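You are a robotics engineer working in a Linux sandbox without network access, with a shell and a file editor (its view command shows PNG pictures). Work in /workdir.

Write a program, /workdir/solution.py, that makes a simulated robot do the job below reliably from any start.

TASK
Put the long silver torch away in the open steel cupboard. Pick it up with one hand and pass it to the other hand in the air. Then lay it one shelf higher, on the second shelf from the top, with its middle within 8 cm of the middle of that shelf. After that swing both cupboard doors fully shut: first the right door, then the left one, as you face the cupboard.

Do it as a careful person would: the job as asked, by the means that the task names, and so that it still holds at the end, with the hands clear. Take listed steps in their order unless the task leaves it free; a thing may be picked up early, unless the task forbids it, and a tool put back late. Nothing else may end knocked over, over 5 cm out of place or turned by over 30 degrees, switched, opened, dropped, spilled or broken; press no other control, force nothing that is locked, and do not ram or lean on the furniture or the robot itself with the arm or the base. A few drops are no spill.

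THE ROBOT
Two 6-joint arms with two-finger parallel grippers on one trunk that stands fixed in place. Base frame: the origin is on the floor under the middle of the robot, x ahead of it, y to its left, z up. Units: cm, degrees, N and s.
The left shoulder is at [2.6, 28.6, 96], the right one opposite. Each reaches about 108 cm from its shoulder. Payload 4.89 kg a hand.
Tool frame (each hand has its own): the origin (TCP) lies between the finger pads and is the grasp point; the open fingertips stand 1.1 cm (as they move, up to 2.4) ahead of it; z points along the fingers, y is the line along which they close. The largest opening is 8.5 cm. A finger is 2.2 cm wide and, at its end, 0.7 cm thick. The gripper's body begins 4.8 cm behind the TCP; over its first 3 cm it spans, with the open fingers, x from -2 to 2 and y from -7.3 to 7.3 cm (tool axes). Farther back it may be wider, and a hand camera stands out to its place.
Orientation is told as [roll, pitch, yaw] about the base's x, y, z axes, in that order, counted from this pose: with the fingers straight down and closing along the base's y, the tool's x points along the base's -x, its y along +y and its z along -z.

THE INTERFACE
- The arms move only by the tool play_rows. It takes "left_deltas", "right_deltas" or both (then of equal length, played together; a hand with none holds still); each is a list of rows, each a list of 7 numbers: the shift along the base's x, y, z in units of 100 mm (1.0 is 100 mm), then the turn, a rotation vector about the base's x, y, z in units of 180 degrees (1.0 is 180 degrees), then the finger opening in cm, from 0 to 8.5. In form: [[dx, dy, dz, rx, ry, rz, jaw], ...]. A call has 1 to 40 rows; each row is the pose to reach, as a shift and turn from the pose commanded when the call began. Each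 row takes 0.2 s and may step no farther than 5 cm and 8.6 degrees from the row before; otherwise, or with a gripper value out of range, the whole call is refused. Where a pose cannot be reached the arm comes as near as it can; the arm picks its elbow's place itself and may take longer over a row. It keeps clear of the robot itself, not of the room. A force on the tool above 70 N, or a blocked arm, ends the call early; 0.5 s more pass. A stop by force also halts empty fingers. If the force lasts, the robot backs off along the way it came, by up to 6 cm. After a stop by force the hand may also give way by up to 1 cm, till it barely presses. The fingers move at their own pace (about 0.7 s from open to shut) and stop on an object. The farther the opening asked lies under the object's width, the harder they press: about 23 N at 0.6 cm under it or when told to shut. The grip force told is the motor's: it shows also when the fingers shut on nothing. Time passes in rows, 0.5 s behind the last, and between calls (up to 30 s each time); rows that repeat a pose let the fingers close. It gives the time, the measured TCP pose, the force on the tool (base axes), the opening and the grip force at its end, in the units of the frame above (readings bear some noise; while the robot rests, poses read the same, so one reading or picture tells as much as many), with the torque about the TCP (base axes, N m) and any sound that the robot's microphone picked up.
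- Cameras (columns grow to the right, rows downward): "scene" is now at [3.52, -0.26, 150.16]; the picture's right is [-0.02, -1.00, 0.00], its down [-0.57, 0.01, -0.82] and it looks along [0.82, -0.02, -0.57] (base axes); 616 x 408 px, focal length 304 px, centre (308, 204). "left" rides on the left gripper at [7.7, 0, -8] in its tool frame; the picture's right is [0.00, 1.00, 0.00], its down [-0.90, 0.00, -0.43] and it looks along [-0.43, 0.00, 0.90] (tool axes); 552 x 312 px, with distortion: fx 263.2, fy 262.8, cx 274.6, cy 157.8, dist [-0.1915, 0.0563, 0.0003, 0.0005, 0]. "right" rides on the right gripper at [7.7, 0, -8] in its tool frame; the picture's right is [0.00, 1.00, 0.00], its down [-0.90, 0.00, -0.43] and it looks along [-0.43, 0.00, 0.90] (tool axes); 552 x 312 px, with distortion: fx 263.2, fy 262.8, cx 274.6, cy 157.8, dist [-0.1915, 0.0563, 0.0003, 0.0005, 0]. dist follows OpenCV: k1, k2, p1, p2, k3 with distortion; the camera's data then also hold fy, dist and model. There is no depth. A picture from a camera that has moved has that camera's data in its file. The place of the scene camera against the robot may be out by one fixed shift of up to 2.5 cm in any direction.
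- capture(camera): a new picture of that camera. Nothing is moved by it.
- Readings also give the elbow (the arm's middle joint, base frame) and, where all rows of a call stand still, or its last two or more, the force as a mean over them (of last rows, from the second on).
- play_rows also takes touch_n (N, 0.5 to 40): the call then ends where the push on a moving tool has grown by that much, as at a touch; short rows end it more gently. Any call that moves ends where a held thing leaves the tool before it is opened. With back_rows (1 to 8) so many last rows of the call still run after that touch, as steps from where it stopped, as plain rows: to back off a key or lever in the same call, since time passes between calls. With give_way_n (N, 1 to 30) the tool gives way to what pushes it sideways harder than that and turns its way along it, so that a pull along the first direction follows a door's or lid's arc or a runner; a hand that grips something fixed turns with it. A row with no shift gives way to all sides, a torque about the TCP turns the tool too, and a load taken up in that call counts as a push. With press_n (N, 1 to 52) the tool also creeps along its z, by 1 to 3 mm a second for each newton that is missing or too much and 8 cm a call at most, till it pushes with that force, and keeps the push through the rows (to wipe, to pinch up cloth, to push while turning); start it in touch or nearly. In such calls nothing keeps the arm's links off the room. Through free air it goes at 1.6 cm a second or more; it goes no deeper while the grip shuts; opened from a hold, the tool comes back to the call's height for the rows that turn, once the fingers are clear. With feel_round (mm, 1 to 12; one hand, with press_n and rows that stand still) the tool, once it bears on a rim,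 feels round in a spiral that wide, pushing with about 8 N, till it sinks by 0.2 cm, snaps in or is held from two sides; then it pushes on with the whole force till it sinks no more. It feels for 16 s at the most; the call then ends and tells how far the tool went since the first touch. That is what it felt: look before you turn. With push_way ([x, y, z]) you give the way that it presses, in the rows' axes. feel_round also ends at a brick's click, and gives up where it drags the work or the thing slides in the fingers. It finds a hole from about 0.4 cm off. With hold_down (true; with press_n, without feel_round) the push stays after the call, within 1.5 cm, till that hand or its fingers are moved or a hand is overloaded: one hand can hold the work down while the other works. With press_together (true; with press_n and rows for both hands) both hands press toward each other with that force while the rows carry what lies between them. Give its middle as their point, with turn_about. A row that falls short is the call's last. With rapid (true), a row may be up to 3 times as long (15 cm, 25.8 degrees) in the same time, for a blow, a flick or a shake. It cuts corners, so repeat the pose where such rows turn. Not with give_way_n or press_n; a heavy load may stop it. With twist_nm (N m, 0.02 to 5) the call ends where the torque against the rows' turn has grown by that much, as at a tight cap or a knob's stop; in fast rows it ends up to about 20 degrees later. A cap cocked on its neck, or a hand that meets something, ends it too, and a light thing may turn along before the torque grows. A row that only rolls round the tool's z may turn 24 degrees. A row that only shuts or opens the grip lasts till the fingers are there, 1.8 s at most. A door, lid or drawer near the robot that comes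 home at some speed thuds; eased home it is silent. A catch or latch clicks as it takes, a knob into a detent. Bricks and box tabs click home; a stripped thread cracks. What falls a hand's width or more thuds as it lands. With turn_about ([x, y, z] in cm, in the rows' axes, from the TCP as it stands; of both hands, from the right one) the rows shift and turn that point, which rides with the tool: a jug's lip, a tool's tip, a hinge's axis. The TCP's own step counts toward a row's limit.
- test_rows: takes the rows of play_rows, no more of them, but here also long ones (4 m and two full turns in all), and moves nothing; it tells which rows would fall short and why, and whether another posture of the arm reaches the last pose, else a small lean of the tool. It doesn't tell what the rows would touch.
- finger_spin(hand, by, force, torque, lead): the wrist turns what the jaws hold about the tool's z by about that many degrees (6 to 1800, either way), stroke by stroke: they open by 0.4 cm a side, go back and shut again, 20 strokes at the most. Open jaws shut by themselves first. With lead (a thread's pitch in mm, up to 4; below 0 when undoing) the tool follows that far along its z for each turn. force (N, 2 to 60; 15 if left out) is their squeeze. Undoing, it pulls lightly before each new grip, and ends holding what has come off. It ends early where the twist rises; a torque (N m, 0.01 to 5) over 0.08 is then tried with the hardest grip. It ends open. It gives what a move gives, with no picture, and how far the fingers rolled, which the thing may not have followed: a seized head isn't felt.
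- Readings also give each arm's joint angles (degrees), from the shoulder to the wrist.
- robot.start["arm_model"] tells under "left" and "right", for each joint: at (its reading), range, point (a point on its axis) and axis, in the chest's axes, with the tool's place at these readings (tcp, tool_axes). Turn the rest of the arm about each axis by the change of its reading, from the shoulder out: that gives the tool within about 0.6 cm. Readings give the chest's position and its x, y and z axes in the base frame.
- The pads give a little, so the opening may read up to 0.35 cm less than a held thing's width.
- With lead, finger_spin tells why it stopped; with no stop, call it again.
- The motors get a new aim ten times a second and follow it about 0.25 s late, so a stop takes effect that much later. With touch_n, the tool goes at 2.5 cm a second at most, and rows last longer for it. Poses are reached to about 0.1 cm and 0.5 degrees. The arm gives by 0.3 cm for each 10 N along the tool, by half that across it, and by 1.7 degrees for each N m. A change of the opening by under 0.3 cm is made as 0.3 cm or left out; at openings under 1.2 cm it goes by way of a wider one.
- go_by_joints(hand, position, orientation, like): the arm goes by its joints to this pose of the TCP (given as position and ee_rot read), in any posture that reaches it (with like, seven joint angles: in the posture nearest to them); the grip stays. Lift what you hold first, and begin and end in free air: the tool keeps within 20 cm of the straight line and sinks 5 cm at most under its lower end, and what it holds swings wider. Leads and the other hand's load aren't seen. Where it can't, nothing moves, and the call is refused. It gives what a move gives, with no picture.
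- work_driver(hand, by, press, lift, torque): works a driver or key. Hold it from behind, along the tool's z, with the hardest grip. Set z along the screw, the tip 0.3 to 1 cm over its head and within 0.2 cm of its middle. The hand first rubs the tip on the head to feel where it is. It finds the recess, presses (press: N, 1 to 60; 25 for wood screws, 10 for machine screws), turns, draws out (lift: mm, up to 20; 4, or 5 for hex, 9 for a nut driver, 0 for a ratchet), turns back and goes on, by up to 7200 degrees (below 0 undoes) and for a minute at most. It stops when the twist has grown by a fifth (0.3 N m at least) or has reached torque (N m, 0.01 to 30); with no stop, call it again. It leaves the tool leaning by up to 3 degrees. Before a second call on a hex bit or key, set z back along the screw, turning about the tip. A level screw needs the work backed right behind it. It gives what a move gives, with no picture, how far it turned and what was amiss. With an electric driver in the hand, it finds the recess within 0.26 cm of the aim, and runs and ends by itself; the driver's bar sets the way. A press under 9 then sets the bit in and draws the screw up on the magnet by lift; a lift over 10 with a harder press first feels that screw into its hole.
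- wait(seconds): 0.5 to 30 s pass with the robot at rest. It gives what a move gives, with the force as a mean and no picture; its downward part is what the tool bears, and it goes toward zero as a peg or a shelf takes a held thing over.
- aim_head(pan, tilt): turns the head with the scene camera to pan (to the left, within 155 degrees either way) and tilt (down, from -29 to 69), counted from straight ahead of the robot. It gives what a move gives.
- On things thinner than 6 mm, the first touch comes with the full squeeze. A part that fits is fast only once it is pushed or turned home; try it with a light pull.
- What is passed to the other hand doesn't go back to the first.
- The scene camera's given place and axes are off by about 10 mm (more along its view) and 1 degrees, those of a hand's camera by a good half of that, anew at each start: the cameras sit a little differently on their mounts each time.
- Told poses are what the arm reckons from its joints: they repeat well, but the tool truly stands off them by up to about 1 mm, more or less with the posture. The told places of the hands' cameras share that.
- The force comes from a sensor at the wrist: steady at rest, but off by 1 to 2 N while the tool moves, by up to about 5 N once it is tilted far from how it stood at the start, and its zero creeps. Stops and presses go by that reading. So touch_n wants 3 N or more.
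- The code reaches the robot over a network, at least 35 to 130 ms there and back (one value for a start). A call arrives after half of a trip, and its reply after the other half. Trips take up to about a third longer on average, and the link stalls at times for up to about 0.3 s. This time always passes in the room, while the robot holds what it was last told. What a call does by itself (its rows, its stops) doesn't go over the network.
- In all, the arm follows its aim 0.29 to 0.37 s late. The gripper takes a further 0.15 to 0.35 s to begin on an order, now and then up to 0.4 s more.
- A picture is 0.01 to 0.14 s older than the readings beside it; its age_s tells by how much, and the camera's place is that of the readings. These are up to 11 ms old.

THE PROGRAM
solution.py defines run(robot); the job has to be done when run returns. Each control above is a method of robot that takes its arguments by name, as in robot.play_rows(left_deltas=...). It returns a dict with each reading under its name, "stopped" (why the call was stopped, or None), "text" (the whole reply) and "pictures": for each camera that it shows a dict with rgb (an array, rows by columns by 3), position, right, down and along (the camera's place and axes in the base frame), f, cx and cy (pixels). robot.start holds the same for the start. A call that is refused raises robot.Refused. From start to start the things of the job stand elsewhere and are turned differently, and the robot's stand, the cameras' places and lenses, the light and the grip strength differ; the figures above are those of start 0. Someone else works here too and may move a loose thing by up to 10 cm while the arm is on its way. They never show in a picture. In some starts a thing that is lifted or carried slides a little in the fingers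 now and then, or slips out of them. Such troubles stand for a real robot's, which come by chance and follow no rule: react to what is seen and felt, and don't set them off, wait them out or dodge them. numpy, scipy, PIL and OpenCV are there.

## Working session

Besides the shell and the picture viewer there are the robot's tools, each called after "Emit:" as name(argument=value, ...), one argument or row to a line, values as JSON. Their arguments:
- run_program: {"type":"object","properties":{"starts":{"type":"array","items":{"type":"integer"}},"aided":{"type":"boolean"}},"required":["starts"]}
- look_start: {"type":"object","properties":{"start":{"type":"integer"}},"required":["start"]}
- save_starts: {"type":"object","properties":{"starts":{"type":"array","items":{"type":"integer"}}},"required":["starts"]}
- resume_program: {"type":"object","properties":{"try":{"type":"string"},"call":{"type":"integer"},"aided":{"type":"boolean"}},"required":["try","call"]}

Start 0 reads:
clock: 0.0
left_position: [43.69, 18.46, 126.58]
left_ee_rot: [0.0, 0.0, 0.0]
left_contact_force: [0.0, 0.0, 0.0]
left_torque: [0.0, 0.0, 0.0]
left_gripper_width: 8.51
left_grasp_force: 0.1
left_joint angles: [14.4, -6.5, 0.0, 77.8, 71.4, 90.0, 14.4]
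left_elbow: [1.19, 42.5, 138.19]
right_position: [35.85, -14.98, 130.53]
right_ee_rot: [0.0, 0.0, 0.0]
right_contact_force: [0.0, 0.0, 0.0]
right_torque: [0.0, 0.0, 0.0]
right_gripper_width: 8.51
right_grasp_force: 0.1
right_joint angles: [22.7, -10.0, 0.0, 74.5, 64.4, 90.0, 22.8]
right_elbow: [-1.11, -44.19, 137.9]
chest position: [0.01, -0.01, 96.02]
chest axes: [[1.0, 0.0, 0.0], [0.0, 1.0, 0.0], [0.0, 0.0, 1.0]]
head pan, tilt: [-1.2, 34.7]
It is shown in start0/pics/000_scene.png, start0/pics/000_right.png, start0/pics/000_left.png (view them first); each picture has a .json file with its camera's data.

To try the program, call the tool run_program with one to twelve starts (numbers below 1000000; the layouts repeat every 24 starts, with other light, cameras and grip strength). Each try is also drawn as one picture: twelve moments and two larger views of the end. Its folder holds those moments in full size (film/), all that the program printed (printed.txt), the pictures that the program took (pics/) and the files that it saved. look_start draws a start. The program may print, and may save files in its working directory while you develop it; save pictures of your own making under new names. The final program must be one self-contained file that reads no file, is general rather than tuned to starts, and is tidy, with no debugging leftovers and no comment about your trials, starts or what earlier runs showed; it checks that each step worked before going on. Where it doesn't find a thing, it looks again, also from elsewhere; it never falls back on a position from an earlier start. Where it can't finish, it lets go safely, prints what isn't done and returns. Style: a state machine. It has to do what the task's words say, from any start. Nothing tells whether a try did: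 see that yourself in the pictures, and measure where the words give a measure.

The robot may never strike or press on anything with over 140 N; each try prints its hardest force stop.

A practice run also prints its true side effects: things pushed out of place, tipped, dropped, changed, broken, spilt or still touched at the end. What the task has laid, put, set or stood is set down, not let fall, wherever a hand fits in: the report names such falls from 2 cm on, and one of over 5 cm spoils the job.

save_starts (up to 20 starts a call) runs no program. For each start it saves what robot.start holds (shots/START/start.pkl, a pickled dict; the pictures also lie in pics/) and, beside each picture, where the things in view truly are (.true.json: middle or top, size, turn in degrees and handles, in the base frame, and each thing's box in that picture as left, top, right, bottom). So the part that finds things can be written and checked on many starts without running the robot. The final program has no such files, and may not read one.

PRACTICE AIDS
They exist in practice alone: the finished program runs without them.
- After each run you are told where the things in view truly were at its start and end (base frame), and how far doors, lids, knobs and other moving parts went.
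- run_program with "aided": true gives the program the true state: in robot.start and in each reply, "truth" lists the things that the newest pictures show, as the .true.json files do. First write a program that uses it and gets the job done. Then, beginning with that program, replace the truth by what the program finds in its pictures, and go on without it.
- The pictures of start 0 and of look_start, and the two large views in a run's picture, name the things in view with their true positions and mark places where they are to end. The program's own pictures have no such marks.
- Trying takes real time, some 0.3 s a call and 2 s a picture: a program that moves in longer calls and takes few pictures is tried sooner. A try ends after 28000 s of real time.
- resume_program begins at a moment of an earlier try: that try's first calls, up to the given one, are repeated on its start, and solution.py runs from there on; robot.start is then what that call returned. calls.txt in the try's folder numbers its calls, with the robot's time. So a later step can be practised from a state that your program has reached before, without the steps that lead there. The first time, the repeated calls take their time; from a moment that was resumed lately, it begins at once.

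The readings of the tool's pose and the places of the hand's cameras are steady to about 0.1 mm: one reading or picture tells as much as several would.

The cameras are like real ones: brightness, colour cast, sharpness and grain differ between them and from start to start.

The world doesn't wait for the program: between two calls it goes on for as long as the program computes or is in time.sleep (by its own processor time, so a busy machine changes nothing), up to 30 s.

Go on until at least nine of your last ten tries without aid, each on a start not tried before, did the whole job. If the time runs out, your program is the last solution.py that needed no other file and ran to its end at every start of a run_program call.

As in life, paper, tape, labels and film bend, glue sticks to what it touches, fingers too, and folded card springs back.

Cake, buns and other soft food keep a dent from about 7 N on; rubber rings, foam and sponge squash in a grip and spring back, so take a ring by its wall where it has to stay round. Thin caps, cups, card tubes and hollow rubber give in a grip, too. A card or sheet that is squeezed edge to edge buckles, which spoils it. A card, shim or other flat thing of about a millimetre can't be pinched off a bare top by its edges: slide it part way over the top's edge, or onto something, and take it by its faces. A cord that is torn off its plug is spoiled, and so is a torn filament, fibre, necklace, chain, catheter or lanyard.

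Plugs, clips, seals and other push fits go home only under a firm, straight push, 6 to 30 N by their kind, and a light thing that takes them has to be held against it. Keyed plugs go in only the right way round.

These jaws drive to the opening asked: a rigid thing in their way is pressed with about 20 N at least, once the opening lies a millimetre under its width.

```bash
cd /workdir; ls -laR . | head -50; cat start0/pics/*.json; nproc; free -g; python3 -V; pip list 2>/dev/null
```

```text
.:
total 16
drwxr-xr-x  4 agent agent 4096 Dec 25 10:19 .
drwxr-xr-x 22 root  root  4096 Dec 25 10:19 ..
drwxr-xr-x  2 agent agent 4096 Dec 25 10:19 pics
drwxr-xr-x  3 agent agent 4096 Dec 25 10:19 start0

./pics:
total 8
drwxr-xr-x 2 agent agent 4096 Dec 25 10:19 .
drwxr-xr-x 4 agent agent 4096 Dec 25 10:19 ..

./start0:
total 12
drwxr-xr-x 3 agent agent 4096 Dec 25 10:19 .
drwxr-xr-x 4 agent agent 4096 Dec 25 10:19 ..
drwxr-xr-x 2 agent agent 4096 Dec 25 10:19 pics

./start0/pics:
total 756
drwxr-xr-x 2 agent agent   4096 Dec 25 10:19 .
drwxr-xr-x 3 agent agent   4096 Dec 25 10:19 ..
-rw-r--r-- 1 agent agent    271 Jan  1  1970 000_left.json
-rw-r--r-- 1 agent agent 231350 Jan  1  1970 000_left.png
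-rw-r--r-- 1 agent agent    270 Jan  1  1970 000_right.json
-rw-r--r-- 1 agent agent 223014 Jan  1  1970 000_right.png
-rw-r--r-- 1 agent agent    196 Jan  1  1970 000_scene.json
-rw-r--r-- 1 agent agent 291314 Jan  1  1970 000_scene.png
{"position": [35.94, 18.41, 134.54], "right": [0.0012, 1.0, -0.0003], "down": [0.903, -0.0009, 0.4295], "along": [0.4295, -0.0008, -0.903], "f": 263.2, "cx": 274.6, "cy": 157.8, "fy": 262.8, "dist": [-0.1915, 0.0563, 0.0003, 0.0005, 0], "model": "radial", "age_s": 0.048}{"position": [28.09, -15.0, 138.5], "right": [0.0014, 1.0, -0.0008], "down": [0.9033, -0.0009, 0.429], "along": [0.429, -0.0013, -0.9033], "f": 263.2, "cx": 274.6, "cy": 157.8, "fy": 262.8, "dist": [-0.1915, 0.0563, 0.0003, 0.0005, 0], "model": "radial", "age_s": 0.026}{"position": [3.52, -0.26, 150.16], "right": [-0.0209, -0.9998, 0.0], "down": [-0.5685, 0.0119, -0.8226], "along": [0.8224, -0.0172, -0.5686], "f": 304.5, "cx": 308.0, "cy": 204.0, "age_s": 0.043}2
               total        used        free      shared  buff/cache   available
Mem:               3           0           3           0           0           3
Swap:              0           0           0
Python 3.13.15
```

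View /workdir/start0/pics/000_scene.png

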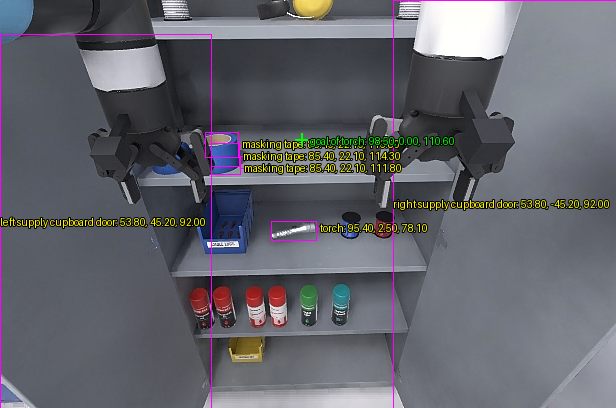

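View /workdir/start0/pics/000_right.png

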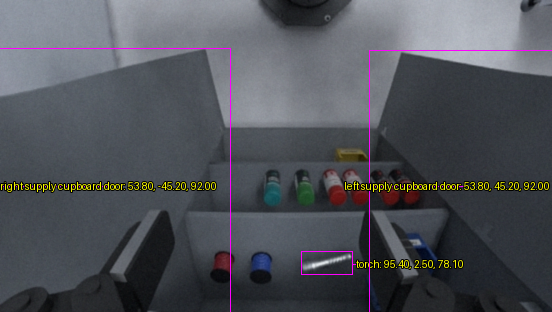

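View /workdir/start0/pics/000_left.png

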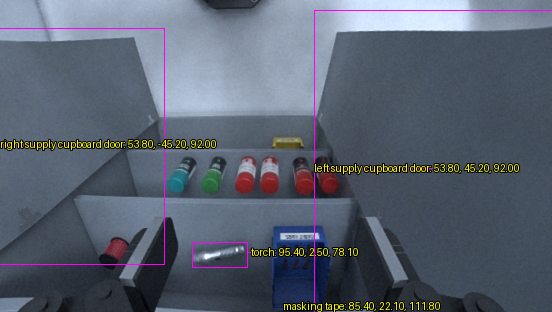

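Emit:
save_starts(
  starts=[0,1,2,3,4,5,6,7,8,9,10,11],
)

```text
shots/0: start.pkl, pics/000_scene.true.json, pics/000_right.true.json, pics/000_left.true.json
shots/1: start.pkl, pics/000_scene.true.json, pics/000_right.true.json, pics/000_left.true.json
shots/2: start.pkl, pics/000_scene.true.json, pics/000_right.true.json, pics/000_left.true.json
shots/3: start.pkl, pics/000_scene.true.json, pics/000_right.true.json, pics/000_left.true.json
shots/4: start.pkl, pics/000_scene.true.json, pics/000_right.true.json, pics/000_left.true.json
shots/5: start.pkl, pics/000_scene.true.json, pics/000_right.true.json, pics/000_left.true.json
shots/6: start.pkl, pics/000_scene.true.json, pics/000_right.true.json, pics/000_left.true.json
shots/7: start.pkl, pics/000_scene.true.json, pics/000_right.true.json, pics/000_left.true.json
shots/8: start.pkl, pics/000_scene.true.json, pics/000_right.true.json, pics/000_left.true.json
shots/9: start.pkl, pics/000_scene.true.json, pics/000_right.true.json, pics/000_left.true.json
shots/10: start.pkl, pics/000_scene.true.json, pics/000_right.true.json, pics/000_left.true.json
shots/11: start.pkl, pics/000_scene.true.json, pics/000_right.true.json, pics/000_left.true.json
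```

Emit:
look_start(
  start=1,
)

```text
clock: 0.0
left_position: [34.87, 16.96, 133.2]
left_ee_rot: [0.0, 0.0, 0.1]
left_contact_force: [0.0, 0.0, 0.0]
left_torque: [0.0, 0.0, 0.0]
left_gripper_width: 8.53
left_grasp_force: 0.3
left_joint angles: [20.4, -11.0, 0.0, 70.9, 59.9, 90.0, 20.5]
left_elbow: [-1.9, 44.19, 137.69]
right_position: [35.26, -16.14, 133.4]
right_ee_rot: [0.1, -0.1, 0.1]
right_contact_force: [0.0, 0.0, 0.0]
right_torque: [0.0, 0.0, 0.0]
right_gripper_width: 8.53
right_grasp_force: 0.0
right_joint angles: [21.4, -9.8, 0.0, 69.6, 59.9, 90.0, 21.3]
right_elbow: [-1.0, -44.01, 137.9]
chest position: [-0.0, 0.01, 96.01]
chest axes: [[1.0, 0.0, 0.0], [0.0, 1.0, 0.0], [0.0, 0.0, 1.0]]
head pan, tilt: [-0.1, 39.3]
pictures: runs/002_start1/pics/000_scene.png, runs/002_start1/pics/000_right.png, runs/002_start1/pics/000_left.png
```

Emit:
save_starts(
  starts=[12,13,14,15,16,17,18,19,20,21,22,23],
)

```text
shots/12: start.pkl, pics/000_scene.true.json, pics/000_right.true.json, pics/000_left.true.json
shots/13: start.pkl, pics/000_scene.true.json, pics/000_right.true.json, pics/000_left.true.json
shots/14: start.pkl, pics/000_scene.true.json, pics/000_right.true.json, pics/000_left.true.json
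shots/15: start.pkl, pics/000_scene.true.json, pics/000_right.true.json, pics/000_left.true.json
shots/16: start.pkl, pics/000_scene.true.json, pics/000_right.true.json, pics/000_left.true.json
shots/17: start.pkl, pics/000_scene.true.json, pics/000_right.true.json, pics/000_left.true.json
shots/18: start.pkl, pics/000_scene.true.json, pics/000_right.true.json, pics/000_left.true.json
shots/19: start.pkl, pics/000_scene.true.json, pics/000_right.true.json, pics/000_left.true.json
shots/20: start.pkl, pics/000_scene.true.json, pics/000_right.true.json, pics/000_left.true.json
shots/21: start.pkl, pics/000_scene.true.json, pics/000_right.true.json, pics/000_left.true.json
shots/22: start.pkl, pics/000_scene.true.json, pics/000_right.true.json, pics/000_left.true.json
shots/23: start.pkl, pics/000_scene.true.json, pics/000_right.true.json, pics/000_left.true.json
```

```bash
cd /workdir; cat shots/0/pics/000_scene.true.json; echo; ls shots/0/pics; python3 -c "
import pickle
d=pickle.load(open('shots/0/start.pkl','rb'))
for k,v in d.items():
    if k=='pictures':
        for c,p in v.items():
            print(c,{a:(b if a!='rgb' else b.shape) for a,b in p.items()})
    else: print(repr(k),v)
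"; python3 -c "import cv2, scipy, numpy; print(cv2.__version__, scipy.__version__, numpy.__version__)"; python3 -c "import matplotlib"
```

```text
{"time_s": 0.0, "things": [{"name": "torch", "centre": [95.4, 2.5, 78.1], "size": [16.7, 4.4, 4.4], "yaw": -75.0, "tilt": 0, "foot_top_z": [75.8, 80.3], "handles": [[94.7, 4.7, 77.6]], "box": [271, 221, 316, 240]}, {"name": "second supply cupboard shelf", "top": [98.5, 0.0, 110.6], "size": [84.0, 40.6], "yaw": -90.0}, {"name": "right supply cupboard door", "centre": [53.8, -45.2, 92.0], "handles": [[38.3, -52.9, 105.0]], "moves": "turns", "axis": [0.0, 0.0, 1.0], "pivot": [74.8, -42.4, 92.0], "now": 100.0, "shut_open": [0.0, 105.0], "box": [393, 0, 616, 408]}, {"name": "left supply cupboard door", "centre": [53.8, 45.2, 92.0], "handles": [[38.3, 52.9, 105.0]], "moves": "turns", "axis": [0.0, 0.0, -1.0], "pivot": [74.8, 42.4, 92.0], "now": 100.0, "shut_open": [0.0, 105.0], "box": [0, 34, 211, 408]}, {"name": "masking tape", "centre": [85.4, 22.1, 116.8], "size": [11.2, 11.2, 2.5], "yaw": -78.0, "tilt": 0, "foot_top_z": [115.6, 118.1], "box": [205, 132, 238, 157]}, {"name": "masking tape", "centre": [85.4, 22.1, 114.3], "size": [11.2, 11.2, 2.5], "yaw": -78.0, "tilt": 0, "foot_top_z": [113.1, 115.6], "box": [211, 143, 239, 166]}, {"name": "masking tape", "centre": [85.4, 22.1, 111.8], "size": [11.2, 11.2, 2.5], "yaw": -78.0, "tilt": 0, "foot_top_z": [110.6, 113.1], "box": [211, 157, 240, 174]}]}
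000_left.json
000_left.png
000_left.true.json
000_right.json
000_right.png
000_right.true.json
000_scene.json
000_scene.png
000_scene.true.json
'stopped' None
'text' clock: 0.0
left_position: [43.69, 18.46, 126.58]
left_ee_rot: [0.0, 0.0, 0.0]
left_contact_force: [0.0, 0.0, 0.0]
left_torque: [0.0, 0.0, 0.0]
left_gripper_width: 8.51
left_grasp_force: 0.1
left_joint angles: [14.4, -6.5, 0.0, 77.8, 71.4, 90.0, 14.4]
left_elbow: [1.19, 42.5, 138.19]
right_position: [35.85, -14.98, 130.53]
right_ee_rot: [0.0, 0.0, 0.0]
right_contact_force: [0.0, 0.0, 0.0]
right_torque: [0.0, 0.0, 0.0]
right_gripper_width: 8.51
right_grasp_force: 0.1
right_joint angles: [22.7, -10.0, 0.0, 74.5, 64.4, 90.0, 22.8]
right_elbow: [-1.11, -44.19, 137.9]
chest position: [0.01, -0.01, 96.02]
chest axes: [[1.0, 0.0, 0.0], [0.0, 1.0, 0.0], [0.0, 0.0, 1.0]]
head pan, tilt: [-1.2, 34.7]
'clock' 0.0
'left_position' [43.69, 18.46, 126.58]
'left_ee_rot' [0.0, 0.0, 0.0]
'left_contact_force' [0.0, 0.0, 0.0]
'left_torque' [0.0, 0.0, 0.0]
'left_gripper_width' 8.51
'left_grasp_force' 0.1
'left_joint angles' [14.4, -6.5, 0.0, 77.8, 71.4, 90.0, 14.4]
'left_elbow' [1.19, 42.5, 138.19]
'right_position' [35.85, -14.98, 130.53]
'right_ee_rot' [0.0, 0.0, 0.0]
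'right_contact_force' [0.0, 0.0, 0.0]
'right_torque' [0.0, 0.0, 0.0]
'right_gripper_width' 8.51
'right_grasp_force' 0.1
'right_joint angles' [22.7, -10.0, 0.0, 74.5, 64.4, 90.0, 22.8]
'right_elbow' [-1.11, -44.19, 137.9]
'chest position' [0.01, -0.01, 96.02]
'chest axes' [[1.0, 0.0, 0.0], [0.0, 1.0, 0.0], [0.0, 0.0, 1.0]]
'head pan, tilt' [-1.2, 34.7]
scene {'position': array([  3.52,  -0.26, 150.16]), 'right': array([-0.0209, -0.9998,  0.    ]), 'down': array([-0.5685,  0.0119, -0.8226]), 'along': array([ 0.8224, -0.0172, -0.5686]), 'f': 304.5, 'cx': 308.0, 'cy': 204.0, 'age_s': 0.043, 'rgb': (408, 616, 3)}
right {'position': array([ 28.09, -15.  , 138.5 ]), 'right': array([ 1.4e-03,  1.0e+00, -8.0e-04]), 'down': array([ 9.033e-01, -9.000e-04,  4.290e-01]), 'along': array([ 0.429 , -0.0013, -0.9033]), 'f': 263.2, 'cx': 274.6, 'cy': 157.8, 'fy': 262.8, 'dist': array([-0.1915,  0.0563,  0.0003,  0.0005,  0.    ]), 'model': 'radial', 'age_s': 0.026, 'rgb': (312, 552, 3)}
left {'position': array([ 35.94,  18.41, 134.54]), 'right': array([ 1.2e-03,  1.0e+00, -3.0e-04]), 'down': array([ 9.030e-01, -9.000e-04,  4.295e-01]), 'along': array([ 4.295e-01, -8.000e-04, -9.030e-01]), 'f': 263.2, 'cx': 274.6, 'cy': 157.8, 'fy': 262.8, 'dist': array([-0.1915,  0.0563,  0.0003,  0.0005,  0.    ]), 'model': 'radial', 'age_s': 0.048, 'rgb': (312, 552, 3)}
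'arm_model' {'left': {'at': [14.42, -6.47, 0.0, 77.82, 71.36, 89.99, 14.4], 'range': [[-170.0, 170.0], [-95.0, 112.0], [0.0, 0.0], [2.0, 164.0], [-66.0, 273.0], [-170.0, 170.0], [-175.0, 175.0]], 'point': [[6.0, 42.0, 0.0], [2.56, 28.63, 0.0], [2.56, 28.63, 0.0], [1.19, 42.51, 42.23], [37.16, 33.27, 54.77], [34.0, 20.97, 54.77], [43.68, 18.47, 44.77]], 'axis': [[0.0, 0.0, -1.0], [0.249, 0.9685, 0.0], [0.0, 0.0, 0.0], [0.249, 0.9685, 0.0], [-0.249, -0.9685, 0.0], [0.9685, -0.249, 0.0002], [-0.0001, 0.0002, 1.0]], 'slides': [False, False, False, False, False, False, False], 'tcp': [43.68, 18.47, 30.56], 'tool_axes': [[-1.0, 0.0004, -0.0001], [0.0004, 1.0, -0.0002], [0.0001, -0.0002, -1.0]]}, 'right': {'at': [22.75, -10.02, 0.0, 74.49, 64.42, 90.02, 22.78], 'range': [[-170.0, 170.0], [-95.0, 112.0], [0.0, 0.0], [2.0, 164.0], [-66.0, 273.0], [-170.0, 170.0], [-175.0, 175.0]], 'point': [[6.0, -42.0, 0.0], [0.66, -29.27, 0.0], [0.66, -29.27, 0.0], [-1.09, -44.21, 41.85], [31.53, -30.53, 58.75], [26.62, -18.82, 58.75], [35.84, -14.96, 48.74]], 'axis': [[0.0, 0.0, 1.0], [-0.3867, 0.9222, 0.0], [0.0, 0.0, 0.0], [-0.3867, 0.9222, 0.0], [0.3867, -0.9222, 0.0], [-0.9222, -0.3867, 0.0009], [-0.0007, -0.0006, -1.0]], 'slides': [False, False, False, False, False, False, False], 'tcp': [35.83, -14.97, 34.53], 'tool_axes': [[-1.0, 0.0006, 0.0007], [0.0006, 1.0, -0.0006], [-0.0007, -0.0006, -1.0]]}}
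4.12.0 1.16.1 2.3.5Traceback (most recent call last):
  File "<string>", line 1, in <module>
    import matplotlib
ModuleNotFoundError: No module named 'matplotlib'
```

```bash
cd /workdir; python3 -c "
import json,pickle
for s in range(24):
    t=json.load(open(f'shots/{s}/pics/000_scene.true.json'))['things']
    d=pickle.load(open(f'shots/{s}/start.pkl','rb'))
    print('---',s,d['left_position'],d['right_position'],d['head pan, tilt'],d['chest position'], d['pictures']['scene']['f'],d['pictures']['left']['f'])
    for x in t:
        if x['name']=='masking tape' and x['foot_top_z'][0]>112: continue
        print('   ',{k:v for k,v in x.items() if k not in('box','moves','axis','tilt')})
"
python3 -c "
import cv2,numpy as np
for k in range(2):
    ims=[cv2.imread(f'/workdir/shots/{s}/pics/000_scene.png') for s in range(12*k,12*k+12)]
    ims=[cv2.putText(cv2.resize(i,(616,408)),str(12*k+n),(5,25),0,0.8,(0,255,255),2) for n,i in enumerate(ims)]
    cv2.imwrite(f'/tmp/m{k}.png',np.vstack([np.hstack(ims[i*3:i*3+3]) for i in range(4)]))
"
```

```text
--- 0 [43.69, 18.46, 126.58] [35.85, -14.98, 130.53] [-1.2, 34.7] [0.01, -0.01, 96.02] 304.5 263.2
    {'name': 'torch', 'centre': [95.4, 2.5, 78.1], 'size': [16.7, 4.4, 4.4], 'yaw': -75.0, 'foot_top_z': [75.8, 80.3], 'handles': [[94.7, 4.7, 77.6]]}
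    {'name': 'second supply cupboard shelf', 'top': [98.5, 0.0, 110.6], 'size': [84.0, 40.6], 'yaw': -90.0}
    {'name': 'right supply cupboard door', 'centre': [53.8, -45.2, 92.0], 'handles': [[38.3, -52.9, 105.0]], 'pivot': [74.8, -42.4, 92.0], 'now': 100.0, 'shut_open': [0.0, 105.0]}
    {'name': 'left supply cupboard door', 'centre': [53.8, 45.2, 92.0], 'handles': [[38.3, 52.9, 105.0]], 'pivot': [74.8, 42.4, 92.0], 'now': 100.0, 'shut_open': [0.0, 105.0]}
    {'name': 'masking tape', 'centre': [85.4, 22.1, 111.8], 'size': [11.2, 11.2, 2.5], 'yaw': -78.0, 'foot_top_z': [110.6, 113.1]}
--- 1 [34.87, 16.96, 133.2] [35.26, -16.14, 133.4] [-0.1, 39.3] [-0.0, 0.01, 96.01] 301.6 263.2
    {'name': 'torch', 'centre': [87.1, 3.5, 78.1], 'size': [16.7, 4.4, 4.4], 'yaw': 91.0, 'foot_top_z': [75.8, 80.3], 'handles': [[87.2, 1.2, 77.6]]}
    {'name': 'second supply cupboard shelf', 'top': [98.5, 0.0, 110.6], 'size': [84.0, 40.6], 'yaw': -90.0}
    {'name': 'right supply cupboard door', 'centre': [53.8, -45.2, 92.0], 'handles': [[38.3, -52.9, 105.0]], 'pivot': [74.8, -42.4, 92.0], 'now': 100.0, 'shut_open': [0.0, 105.0]}
    {'name': 'left supply cupboard door', 'centre': [53.8, 45.2, 92.0], 'handles': [[38.3, 52.9, 105.0]], 'pivot': [74.8, 42.4, 92.0], 'now': 100.0, 'shut_open': [0.0, 105.0]}
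--- 2 [42.6, 20.89, 126.55] [36.38, -13.38, 126.48] [0.3, 31.8] [0.0, 0.01, 96.01] 297.1 263.2
    {'name': 'torch', 'centre': [83.0, -2.7, 78.0], 'size': [16.7, 4.4, 4.4], 'yaw': -25.0, 'foot_top_z': [75.7, 80.3], 'handles': [[80.8, -1.8, 77.5]]}
    {'name': 'second supply cupboard shelf', 'top': [98.5, 0.0, 110.6], 'size': [84.0, 40.6], 'yaw': -90.0}
    {'name': 'right supply cupboard door', 'centre': [53.8, -45.2, 92.0], 'handles': [[38.3, -52.9, 105.0]], 'pivot': [74.8, -42.4, 92.0], 'now': 100.0, 'shut_open': [0.0, 105.0]}
    {'name': 'left supply cupboard door', 'centre': [53.8, 45.2, 92.0], 'handles': [[38.3, 52.9, 105.0]], 'pivot': [74.8, 42.4, 92.0], 'now': 100.0, 'shut_open': [0.0, 105.0]}
--- 3 [37.05, 11.63, 129.41] [33.86, -19.04, 131.7] [-4.2, 25.7] [0.01, -0.0, 95.99] 311.0 263.2
    {'name': 'torch', 'centre': [96.9, -25.0, 78.1], 'size': [16.7, 4.4, 4.4], 'yaw': -124.0, 'foot_top_z': [75.8, 80.3], 'handles': [[98.1, -23.0, 77.6]]}
    {'name': 'second supply cupboard shelf', 'top': [103.5, -5.0, 110.6], 'size': [84.0, 40.6], 'yaw': -90.0}
    {'name': 'right supply cupboard door', 'centre': [58.8, -50.2, 92.0], 'handles': [[43.3, -57.9, 105.0]], 'pivot': [79.8, -47.4, 92.0], 'now': 100.0, 'shut_open': [0.0, 105.0]}
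    {'name': 'left supply cupboard door', 'centre': [58.8, 40.2, 92.0], 'handles': [[43.3, 47.9, 105.0]], 'pivot': [79.8, 37.4, 92.0], 'now': 100.0, 'shut_open': [0.0, 105.0]}
--- 4 [28.29, 38.07, 129.75] [38.34, -28.21, 122.93] [23.0, 39.4] [0.0, 0.0, 96.0] 273.6 263.2
    {'name': 'torch', 'centre': [102.5, 23.0, 78.1], 'size': [16.7, 4.4, 4.4], 'yaw': 143.0, 'foot_top_z': [75.8, 80.3], 'handles': [[104.4, 21.7, 77.6]]}
    {'name': 'second supply cupboard shelf', 'top': [98.5, 30.0, 110.6], 'size': [84.0, 40.6], 'yaw': -90.0}
    {'name': 'right supply cupboard door', 'centre': [53.8, -15.2, 92.0], 'handles': [[38.3, -22.9, 105.0]], 'pivot': [74.8, -12.4, 92.0], 'now': 100.0, 'shut_open': [0.0, 105.0]}
    {'name': 'left supply cupboard door', 'centre': [53.8, 75.2, 92.0], 'handles': [[38.3, 82.9, 105.0]], 'pivot': [74.8, 72.4, 92.0], 'now': 100.0, 'shut_open': [0.0, 105.0]}
--- 5 [33.56, 19.41, 134.31] [36.33, -13.71, 126.59] [2.9, 31.7] [0.0, -0.0, 96.0] 285.5 263.2
    {'name': 'torch', 'centre': [84.4, 0.7, 78.0], 'size': [16.7, 4.4, 4.4], 'yaw': 14.0, 'foot_top_z': [75.8, 80.3], 'handles': [[82.1, 0.1, 77.6]]}
    {'name': 'second supply cupboard shelf', 'top': [98.5, 5.0, 110.6], 'size': [84.0, 40.6], 'yaw': -90.0}
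    {'name': 'right supply cupboard door', 'centre': [53.8, -40.2, 92.0], 'handles': [[38.3, -47.9, 105.0]], 'pivot': [74.8, -37.4, 92.0], 'now': 100.0, 'shut_open': [0.0, 105.0]}
    {'name': 'left supply cupboard door', 'centre': [53.8, 50.2, 92.0], 'handles': [[38.3, 57.9, 105.0]], 'pivot': [74.8, 47.4, 92.0], 'now': 100.0, 'shut_open': [0.0, 105.0]}
--- 6 [31.79, 22.31, 131.95] [38.21, -6.69, 126.56] [8.1, 36.7] [0.0, -0.02, 96.01] 293.9 263.2
    {'name': 'torch', 'centre': [96.9, 18.6, 78.1], 'size': [16.7, 4.4, 4.4], 'yaw': 0.0, 'foot_top_z': [75.8, 80.3], 'handles': [[94.6, 18.5, 77.6]]}
    {'name': 'second supply cupboard shelf', 'top': [98.5, 10.0, 110.6], 'size': [84.0, 40.6], 'yaw': -90.0}
    {'name': 'right supply cupboard door', 'centre': [53.8, -35.2, 92.0], 'handles': [[38.3, -42.9, 105.0]], 'pivot': [74.8, -32.4, 92.0], 'now': 100.0, 'shut_open': [0.0, 105.0]}
    {'name': 'left supply cupboard door', 'centre': [53.8, 55.2, 92.0], 'handles': [[38.3, 62.9, 105.0]], 'pivot': [74.8, 52.4, 92.0], 'now': 100.0, 'shut_open': [0.0, 105.0]}
--- 7 [35.07, 16.66, 131.57] [37.12, -11.3, 133.55] [1.1, 34.7] [0.0, -0.01, 96.01] 278.4 263.2
    {'name': 'torch', 'centre': [78.8, 11.9, 78.1], 'size': [16.7, 4.4, 4.4], 'yaw': 180.0, 'foot_top_z': [75.8, 80.3], 'handles': [[81.1, 12.0, 77.6]]}
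    {'name': 'second supply cupboard shelf', 'top': [93.5, 0.0, 110.6], 'size': [84.0, 40.6], 'yaw': -90.0}
    {'name': 'right supply cupboard door', 'centre': [48.8, -45.2, 92.0], 'handles': [[33.3, -52.9, 105.0]], 'pivot': [69.8, -42.4, 92.0], 'now': 100.0, 'shut_open': [0.0, 105.0]}
    {'name': 'left supply cupboard door', 'centre': [48.8, 45.2, 92.0], 'handles': [[33.3, 52.9, 105.0]], 'pivot': [69.8, 42.4, 92.0], 'now': 100.0, 'shut_open': [0.0, 105.0]}
--- 8 [35.36, 15.99, 131.74] [41.62, -22.71, 126.64] [-2.6, 27.9] [0.02, -0.02, 96.0] 314.6 263.2
    {'name': 'torch', 'centre': [103.9, 5.2, 78.1], 'size': [16.7, 4.4, 4.4], 'yaw': -162.0, 'foot_top_z': [75.8, 80.3], 'handles': [[106.1, 6.0, 77.6]]}
    {'name': 'second supply cupboard shelf', 'top': [103.5, -5.0, 110.6], 'size': [84.0, 40.6], 'yaw': -90.0}
    {'name': 'right supply cupboard door', 'centre': [58.8, -50.2, 92.0], 'handles': [[43.3, -57.9, 105.0]], 'pivot': [79.8, -47.4, 92.0], 'now': 100.0, 'shut_open': [0.0, 105.0]}
    {'name': 'left supply cupboard door', 'centre': [58.8, 40.2, 92.0], 'handles': [[43.3, 47.9, 105.0]], 'pivot': [79.8, 37.4, 92.0], 'now': 100.0, 'shut_open': [0.0, 105.0]}
--- 9 [43.39, 19.18, 126.56] [42.41, -21.13, 126.53] [-0.4, 37.5] [0.01, -0.02, 96.01] 278.2 263.2
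    {'name': 'torch', 'centre': [103.5, -4.8, 78.1], 'size': [16.7, 4.4, 4.4], 'yaw': -118.0, 'foot_top_z': [75.8, 80.3], 'handles': [[104.5, -2.7, 77.6]]}
    {'name': 'second supply cupboard shelf', 'top': [98.5, 0.0, 110.6], 'size': [84.0, 40.6], 'yaw': -90.0}
    {'name': 'right supply cupboard door', 'centre': [53.8, -45.2, 92.0], 'handles': [[38.3, -52.9, 105.0]], 'pivot': [74.8, -42.4, 92.0], 'now': 100.0, 'shut_open': [0.0, 105.0]}
    {'name': 'left supply cupboard door', 'centre': [53.8, 45.2, 92.0], 'handles': [[38.3, 52.9, 105.0]], 'pivot': [74.8, 42.4, 92.0], 'now': 100.0, 'shut_open': [0.0, 105.0]}
    {'name': 'masking tape', 'centre': [85.4, 22.1, 111.8], 'size': [11.2, 11.2, 2.5], 'yaw': -78.0, 'foot_top_z': [110.6, 113.1]}
--- 10 [34.41, 18.05, 130.79] [41.86, -22.3, 126.57] [-0.5, 34.0] [-0.01, 0.01, 95.99] 260.5 263.2
    {'name': 'torch', 'centre': [99.0, 1.0, 78.1], 'size': [16.7, 4.4, 4.4], 'yaw': -12.0, 'foot_top_z': [75.8, 80.3], 'handles': [[96.7, 1.4, 77.6]]}
    {'name': 'second supply cupboard shelf', 'top': [98.5, 0.0, 110.6], 'size': [84.0, 40.6], 'yaw': -90.0}
    {'name': 'right supply cupboard door', 'centre': [53.8, -45.2, 92.0], 'handles': [[38.3, -52.9, 105.0]], 'pivot': [74.8, -42.4, 92.0], 'now': 100.0, 'shut_open': [0.0, 105.0]}
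    {'name': 'left supply cupboard door', 'centre': [53.8, 45.2, 92.0], 'handles': [[38.3, 52.9, 105.0]], 'pivot': [74.8, 42.4, 92.0], 'now': 100.0, 'shut_open': [0.0, 105.0]}
--- 11 [43.87, 18.09, 126.54] [36.31, -13.68, 126.54] [-0.7, 33.6] [-0.01, -0.01, 96.0] 311.9 263.2
    {'name': 'torch', 'centre': [85.5, -0.8, 78.1], 'size': [16.7, 4.4, 4.4], 'yaw': 167.0, 'foot_top_z': [75.8, 80.3], 'handles': [[87.8, -1.3, 77.6]]}
    {'name': 'second supply cupboard shelf', 'top': [98.5, 0.0, 110.6], 'size': [84.0, 40.6], 'yaw': -90.0}
    {'name': 'right supply cupboard door', 'centre': [53.8, -45.2, 92.0], 'handles': [[38.3, -52.9, 105.0]], 'pivot': [74.8, -42.4, 92.0], 'now': 100.0, 'shut_open': [0.0, 105.0]}
    {'name': 'left supply cupboard door', 'centre': [53.8, 45.2, 92.0], 'handles': [[38.3, 52.9, 105.0]], 'pivot': [74.8, 42.4, 92.0], 'now': 100.0, 'shut_open': [0.0, 105.0]}
    {'name': 'masking tape', 'centre': [85.4, 22.1, 111.8], 'size': [11.2, 11.2, 2.5], 'yaw': -78.0, 'foot_top_z': [110.6, 113.1]}
--- 12 [35.81, 15.0, 131.42] [42.5, -20.96, 126.53] [-2.7, 34.2] [0.0, 0.01, 96.01] 283.6 263.2
    {'name': 'torch', 'centre': [81.4, 18.7, 78.1], 'size': [16.7, 4.4, 4.4], 'yaw': 113.0, 'foot_top_z': [75.8, 80.3], 'handles': [[82.4, 16.6, 77.6]]}
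    {'name': 'second supply cupboard shelf', 'top': [98.5, -5.0, 110.6], 'size': [84.0, 40.6], 'yaw': -90.0}
    {'name': 'right supply cupboard door', 'centre': [53.8, -50.2, 92.0], 'handles': [[38.3, -57.9, 105.0]], 'pivot': [74.8, -47.4, 92.0], 'now': 100.0, 'shut_open': [0.0, 105.0]}
    {'name': 'left supply cupboard door', 'centre': [53.8, 40.2, 92.0], 'handles': [[38.3, 47.9, 105.0]], 'pivot': [74.8, 37.4, 92.0], 'now': 100.0, 'shut_open': [0.0, 105.0]}
--- 13 [36.15, 14.12, 133.85] [36.56, -13.03, 126.54] [-1.3, 31.8] [-0.01, -0.01, 96.01] 247.0 263.2
    {'name': 'torch', 'centre': [97.2, -4.0, 78.1], 'size': [16.7, 4.4, 4.4], 'yaw': 102.0, 'foot_top_z': [75.8, 80.3], 'handles': [[97.8, -6.3, 77.6]]}
    {'name': 'second supply cupboard shelf', 'top': [98.5, 0.0, 110.6], 'size': [84.0, 40.6], 'yaw': -90.0}
    {'name': 'right supply cupboard door', 'centre': [53.8, -45.2, 92.0], 'handles': [[38.3, -52.9, 105.0]], 'pivot': [74.8, -42.4, 92.0], 'now': 100.0, 'shut_open': [0.0, 105.0]}
    {'name': 'left supply cupboard door', 'centre': [53.8, 45.2, 92.0], 'handles': [[38.3, 52.9, 105.0]], 'pivot': [74.8, 42.4, 92.0], 'now': 100.0, 'shut_open': [0.0, 105.0]}
--- 14 [42.35, 21.35, 126.56] [36.19, -14.05, 131.92] [1.9, 36.9] [-0.0, 0.02, 95.99] 235.3 263.2
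    {'name': 'torch', 'centre': [87.5, 10.5, 78.1], 'size': [16.7, 4.4, 4.4], 'yaw': -90.0, 'foot_top_z': [75.8, 80.3], 'handles': [[87.4, 12.8, 77.6]]}
    {'name': 'second supply cupboard shelf', 'top': [103.5, 5.0, 110.6], 'size': [84.0, 40.6], 'yaw': -90.0}
    {'name': 'right supply cupboard door', 'centre': [58.8, -40.2, 92.0], 'handles': [[43.3, -47.9, 105.0]], 'pivot': [79.8, -37.4, 92.0], 'now': 100.0, 'shut_open': [0.0, 105.0]}
    {'name': 'left supply cupboard door', 'centre': [58.8, 50.2, 92.0], 'handles': [[43.3, 57.9, 105.0]], 'pivot': [79.8, 47.4, 92.0], 'now': 100.0, 'shut_open': [0.0, 105.0]}
--- 15 [35.79, 14.96, 132.63] [36.59, -12.74, 126.52] [-0.5, 32.5] [0.03, -0.01, 96.0] 282.3 263.2
    {'name': 'torch', 'centre': [99.8, 3.6, 78.1], 'size': [16.7, 4.4, 4.4], 'yaw': 174.0, 'foot_top_z': [75.8, 80.3], 'handles': [[102.1, 3.4, 77.6]]}
    {'name': 'second supply cupboard shelf', 'top': [98.5, 0.0, 110.6], 'size': [84.0, 40.6], 'yaw': -90.0}
    {'name': 'right supply cupboard door', 'centre': [53.8, -45.2, 92.0], 'handles': [[38.3, -52.9, 105.0]], 'pivot': [74.8, -42.4, 92.0], 'now': 100.0, 'shut_open': [0.0, 105.0]}
    {'name': 'left supply cupboard door', 'centre': [53.8, 45.2, 92.0], 'handles': [[38.3, 52.9, 105.0]], 'pivot': [74.8, 42.4, 92.0], 'now': 100.0, 'shut_open': [0.0, 105.0]}
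--- 16 [43.01, 19.97, 126.56] [36.1, -14.23, 133.35] [-1.4, 38.2] [-0.01, -0.01, 95.99] 239.5 263.2
    {'name': 'torch', 'centre': [95.6, -9.6, 78.1], 'size': [16.7, 4.4, 4.4], 'yaw': -88.0, 'foot_top_z': [75.8, 80.3], 'handles': [[95.4, -7.3, 77.6]]}
    {'name': 'second supply cupboard shelf', 'top': [98.5, 0.0, 110.6], 'size': [84.0, 40.6], 'yaw': -90.0}
    {'name': 'right supply cupboard door', 'centre': [53.8, -45.2, 92.0], 'handles': [[38.3, -52.9, 105.0]], 'pivot': [74.8, -42.4, 92.0], 'now': 100.0, 'shut_open': [0.0, 105.0]}
    {'name': 'left supply cupboard door', 'centre': [53.8, 45.2, 92.0], 'handles': [[38.3, 52.9, 105.0]], 'pivot': [74.8, 42.4, 92.0], 'now': 100.0, 'shut_open': [0.0, 105.0]}
    {'name': 'masking tape', 'centre': [85.4, 22.1, 111.8], 'size': [11.2, 11.2, 2.5], 'yaw': -78.0, 'foot_top_z': [110.6, 113.1]}
--- 17 [34.05, 18.58, 130.46] [43.31, -19.35, 126.53] [0.6, 33.1] [0.01, -0.0, 96.01] 267.4 263.2
    {'name': 'torch', 'centre': [83.6, 8.9, 78.1], 'size': [16.7, 4.4, 4.4], 'yaw': 159.0, 'foot_top_z': [75.8, 80.3], 'handles': [[85.8, 8.1, 77.6]]}
    {'name': 'second supply cupboard shelf', 'top': [98.5, 0.0, 110.6], 'size': [84.0, 40.6], 'yaw': -90.0}
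    {'name': 'right supply cupboard door', 'centre': [53.8, -45.2, 92.0], 'handles': [[38.3, -52.9, 105.0]], 'pivot': [74.8, -42.4, 92.0], 'now': 100.0, 'shut_open': [0.0, 105.0]}
    {'name': 'left supply cupboard door', 'centre': [53.8, 45.2, 92.0], 'handles': [[38.3, 52.9, 105.0]], 'pivot': [74.8, 42.4, 92.0], 'now': 100.0, 'shut_open': [0.0, 105.0]}
--- 18 [35.24, 16.24, 130.58] [36.84, -12.18, 126.54] [0.8, 41.5] [0.0, -0.01, 96.0] 289.6 263.2
    {'name': 'torch', 'centre': [85.4, 11.0, 78.0], 'size': [16.7, 4.4, 4.4], 'yaw': 8.0, 'foot_top_z': [75.8, 80.3], 'handles': [[83.1, 10.6, 77.6]]}
    {'name': 'second supply cupboard shelf', 'top': [98.5, 0.0, 110.6], 'size': [84.0, 40.6], 'yaw': -90.0}
    {'name': 'right supply cupboard door', 'centre': [53.8, -45.2, 92.0], 'handles': [[38.3, -52.9, 105.0]], 'pivot': [74.8, -42.4, 92.0], 'now': 100.0, 'shut_open': [0.0, 105.0]}
    {'name': 'left supply cupboard door', 'centre': [53.8, 45.2, 92.0], 'handles': [[38.3, 52.9, 105.0]], 'pivot': [74.8, 42.4, 92.0], 'now': 100.0, 'shut_open': [0.0, 105.0]}
--- 19 [35.52, 15.64, 131.6] [36.53, -13.08, 126.55] [0.5, 36.5] [0.02, -0.0, 96.01] 232.7 263.2
    {'name': 'torch', 'centre': [99.6, 9.2, 78.1], 'size': [16.7, 4.4, 4.4], 'yaw': -78.0, 'foot_top_z': [75.8, 80.3], 'handles': [[99.1, 11.5, 77.6]]}
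    {'name': 'second supply cupboard shelf', 'top': [103.5, 5.0, 110.6], 'size': [84.0, 40.6], 'yaw': -90.0}
    {'name': 'right supply cupboard door', 'centre': [58.8, -40.2, 92.0], 'handles': [[43.3, -47.9, 105.0]], 'pivot': [79.8, -37.4, 92.0], 'now': 100.0, 'shut_open': [0.0, 105.0]}
    {'name': 'left supply cupboard door', 'centre': [58.8, 50.2, 92.0], 'handles': [[43.3, 57.9, 105.0]], 'pivot': [79.8, 47.4, 92.0], 'now': 100.0, 'shut_open': [0.0, 105.0]}
--- 20 [30.39, 36.45, 135.19] [51.27, -28.21, 122.91] [24.0, 40.5] [0.01, -0.01, 96.0] 251.7 263.2
    {'name': 'torch', 'centre': [112.2, 34.6, 78.1], 'size': [16.7, 4.4, 4.4], 'yaw': 139.0, 'foot_top_z': [75.8, 80.3], 'handles': [[114.0, 33.1, 77.6]]}
    {'name': 'second supply cupboard shelf', 'top': [108.5, 30.0, 110.6], 'size': [84.0, 40.6], 'yaw': -90.0}
    {'name': 'right supply cupboard door', 'centre': [63.8, -15.2, 92.0], 'handles': [[48.3, -22.9, 105.0]], 'pivot': [84.8, -12.4, 92.0], 'now': 100.0, 'shut_open': [0.0, 105.0]}
    {'name': 'left supply cupboard door', 'centre': [63.8, 75.2, 92.0], 'handles': [[48.3, 82.9, 105.0]], 'pivot': [84.8, 72.4, 92.0], 'now': 100.0, 'shut_open': [0.0, 105.0]}
--- 21 [35.92, 14.64, 133.81] [42.83, -20.45, 126.56] [-1.1, 35.4] [0.01, 0.01, 95.99] 251.7 263.2
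    {'name': 'torch', 'centre': [82.1, -2.1, 78.0], 'size': [16.7, 4.4, 4.4], 'yaw': 51.0, 'foot_top_z': [75.8, 80.3], 'handles': [[80.7, -4.0, 77.6]]}
    {'name': 'second supply cupboard shelf', 'top': [98.5, 0.0, 110.6], 'size': [84.0, 40.6], 'yaw': -90.0}
    {'name': 'right supply cupboard door', 'centre': [53.8, -45.2, 92.0], 'handles': [[38.3, -52.9, 105.0]], 'pivot': [74.8, -42.4, 92.0], 'now': 100.0, 'shut_open': [0.0, 105.0]}
    {'name': 'left supply cupboard door', 'centre': [53.8, 45.2, 92.0], 'handles': [[38.3, 52.9, 105.0]], 'pivot': [74.8, 42.4, 92.0], 'now': 100.0, 'shut_open': [0.0, 105.0]}
--- 22 [30.34, 36.48, 135.57] [51.28, -28.22, 122.95] [19.6, 30.9] [-0.02, -0.03, 95.98] 272.0 263.2
    {'name': 'torch', 'centre': [112.5, 35.0, 78.1], 'size': [16.7, 4.4, 4.4], 'yaw': -169.0, 'foot_top_z': [75.8, 80.3], 'handles': [[114.8, 35.5, 77.6]]}
    {'name': 'second supply cupboard shelf', 'top': [108.5, 30.0, 110.6], 'size': [84.0, 40.6], 'yaw': -90.0}
    {'name': 'right supply cupboard door', 'centre': [63.8, -15.2, 92.0], 'handles': [[48.3, -22.9, 105.0]], 'pivot': [84.8, -12.4, 92.0], 'now': 100.0, 'shut_open': [0.0, 105.0]}
    {'name': 'left supply cupboard door', 'centre': [63.8, 75.2, 92.0], 'handles': [[48.3, 82.9, 105.0]], 'pivot': [84.8, 72.4, 92.0], 'now': 100.0, 'shut_open': [0.0, 105.0]}
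--- 23 [43.75, 18.28, 126.56] [35.16, -16.49, 129.09] [-1.3, 36.5] [0.0, 0.0, 96.01] 295.6 263.2
    {'name': 'torch', 'centre': [83.2, 6.3, 78.0], 'size': [16.7, 4.4, 4.4], 'yaw': -26.0, 'foot_top_z': [75.7, 80.3], 'handles': [[81.1, 7.3, 77.5]]}
    {'name': 'second supply cupboard shelf', 'top': [98.5, 0.0, 110.6], 'size': [84.0, 40.6], 'yaw': -90.0}
    {'name': 'right supply cupboard door', 'centre': [53.8, -45.2, 92.0], 'handles': [[38.3, -52.9, 105.0]], 'pivot': [74.8, -42.4, 92.0], 'now': 100.0, 'shut_open': [0.0, 105.0]}
    {'name': 'left supply cupboard door', 'centre': [53.8, 45.2, 92.0], 'handles': [[38.3, 52.9, 105.0]], 'pivot': [74.8, 42.4, 92.0], 'now': 100.0, 'shut_open': [0.0, 105.0]}
    {'name': 'masking tape', 'centre': [85.4, 22.1, 111.8], 'size': [11.2, 11.2, 2.5], 'yaw': -78.0, 'foot_top_z': [110.6, 113.1]}
```

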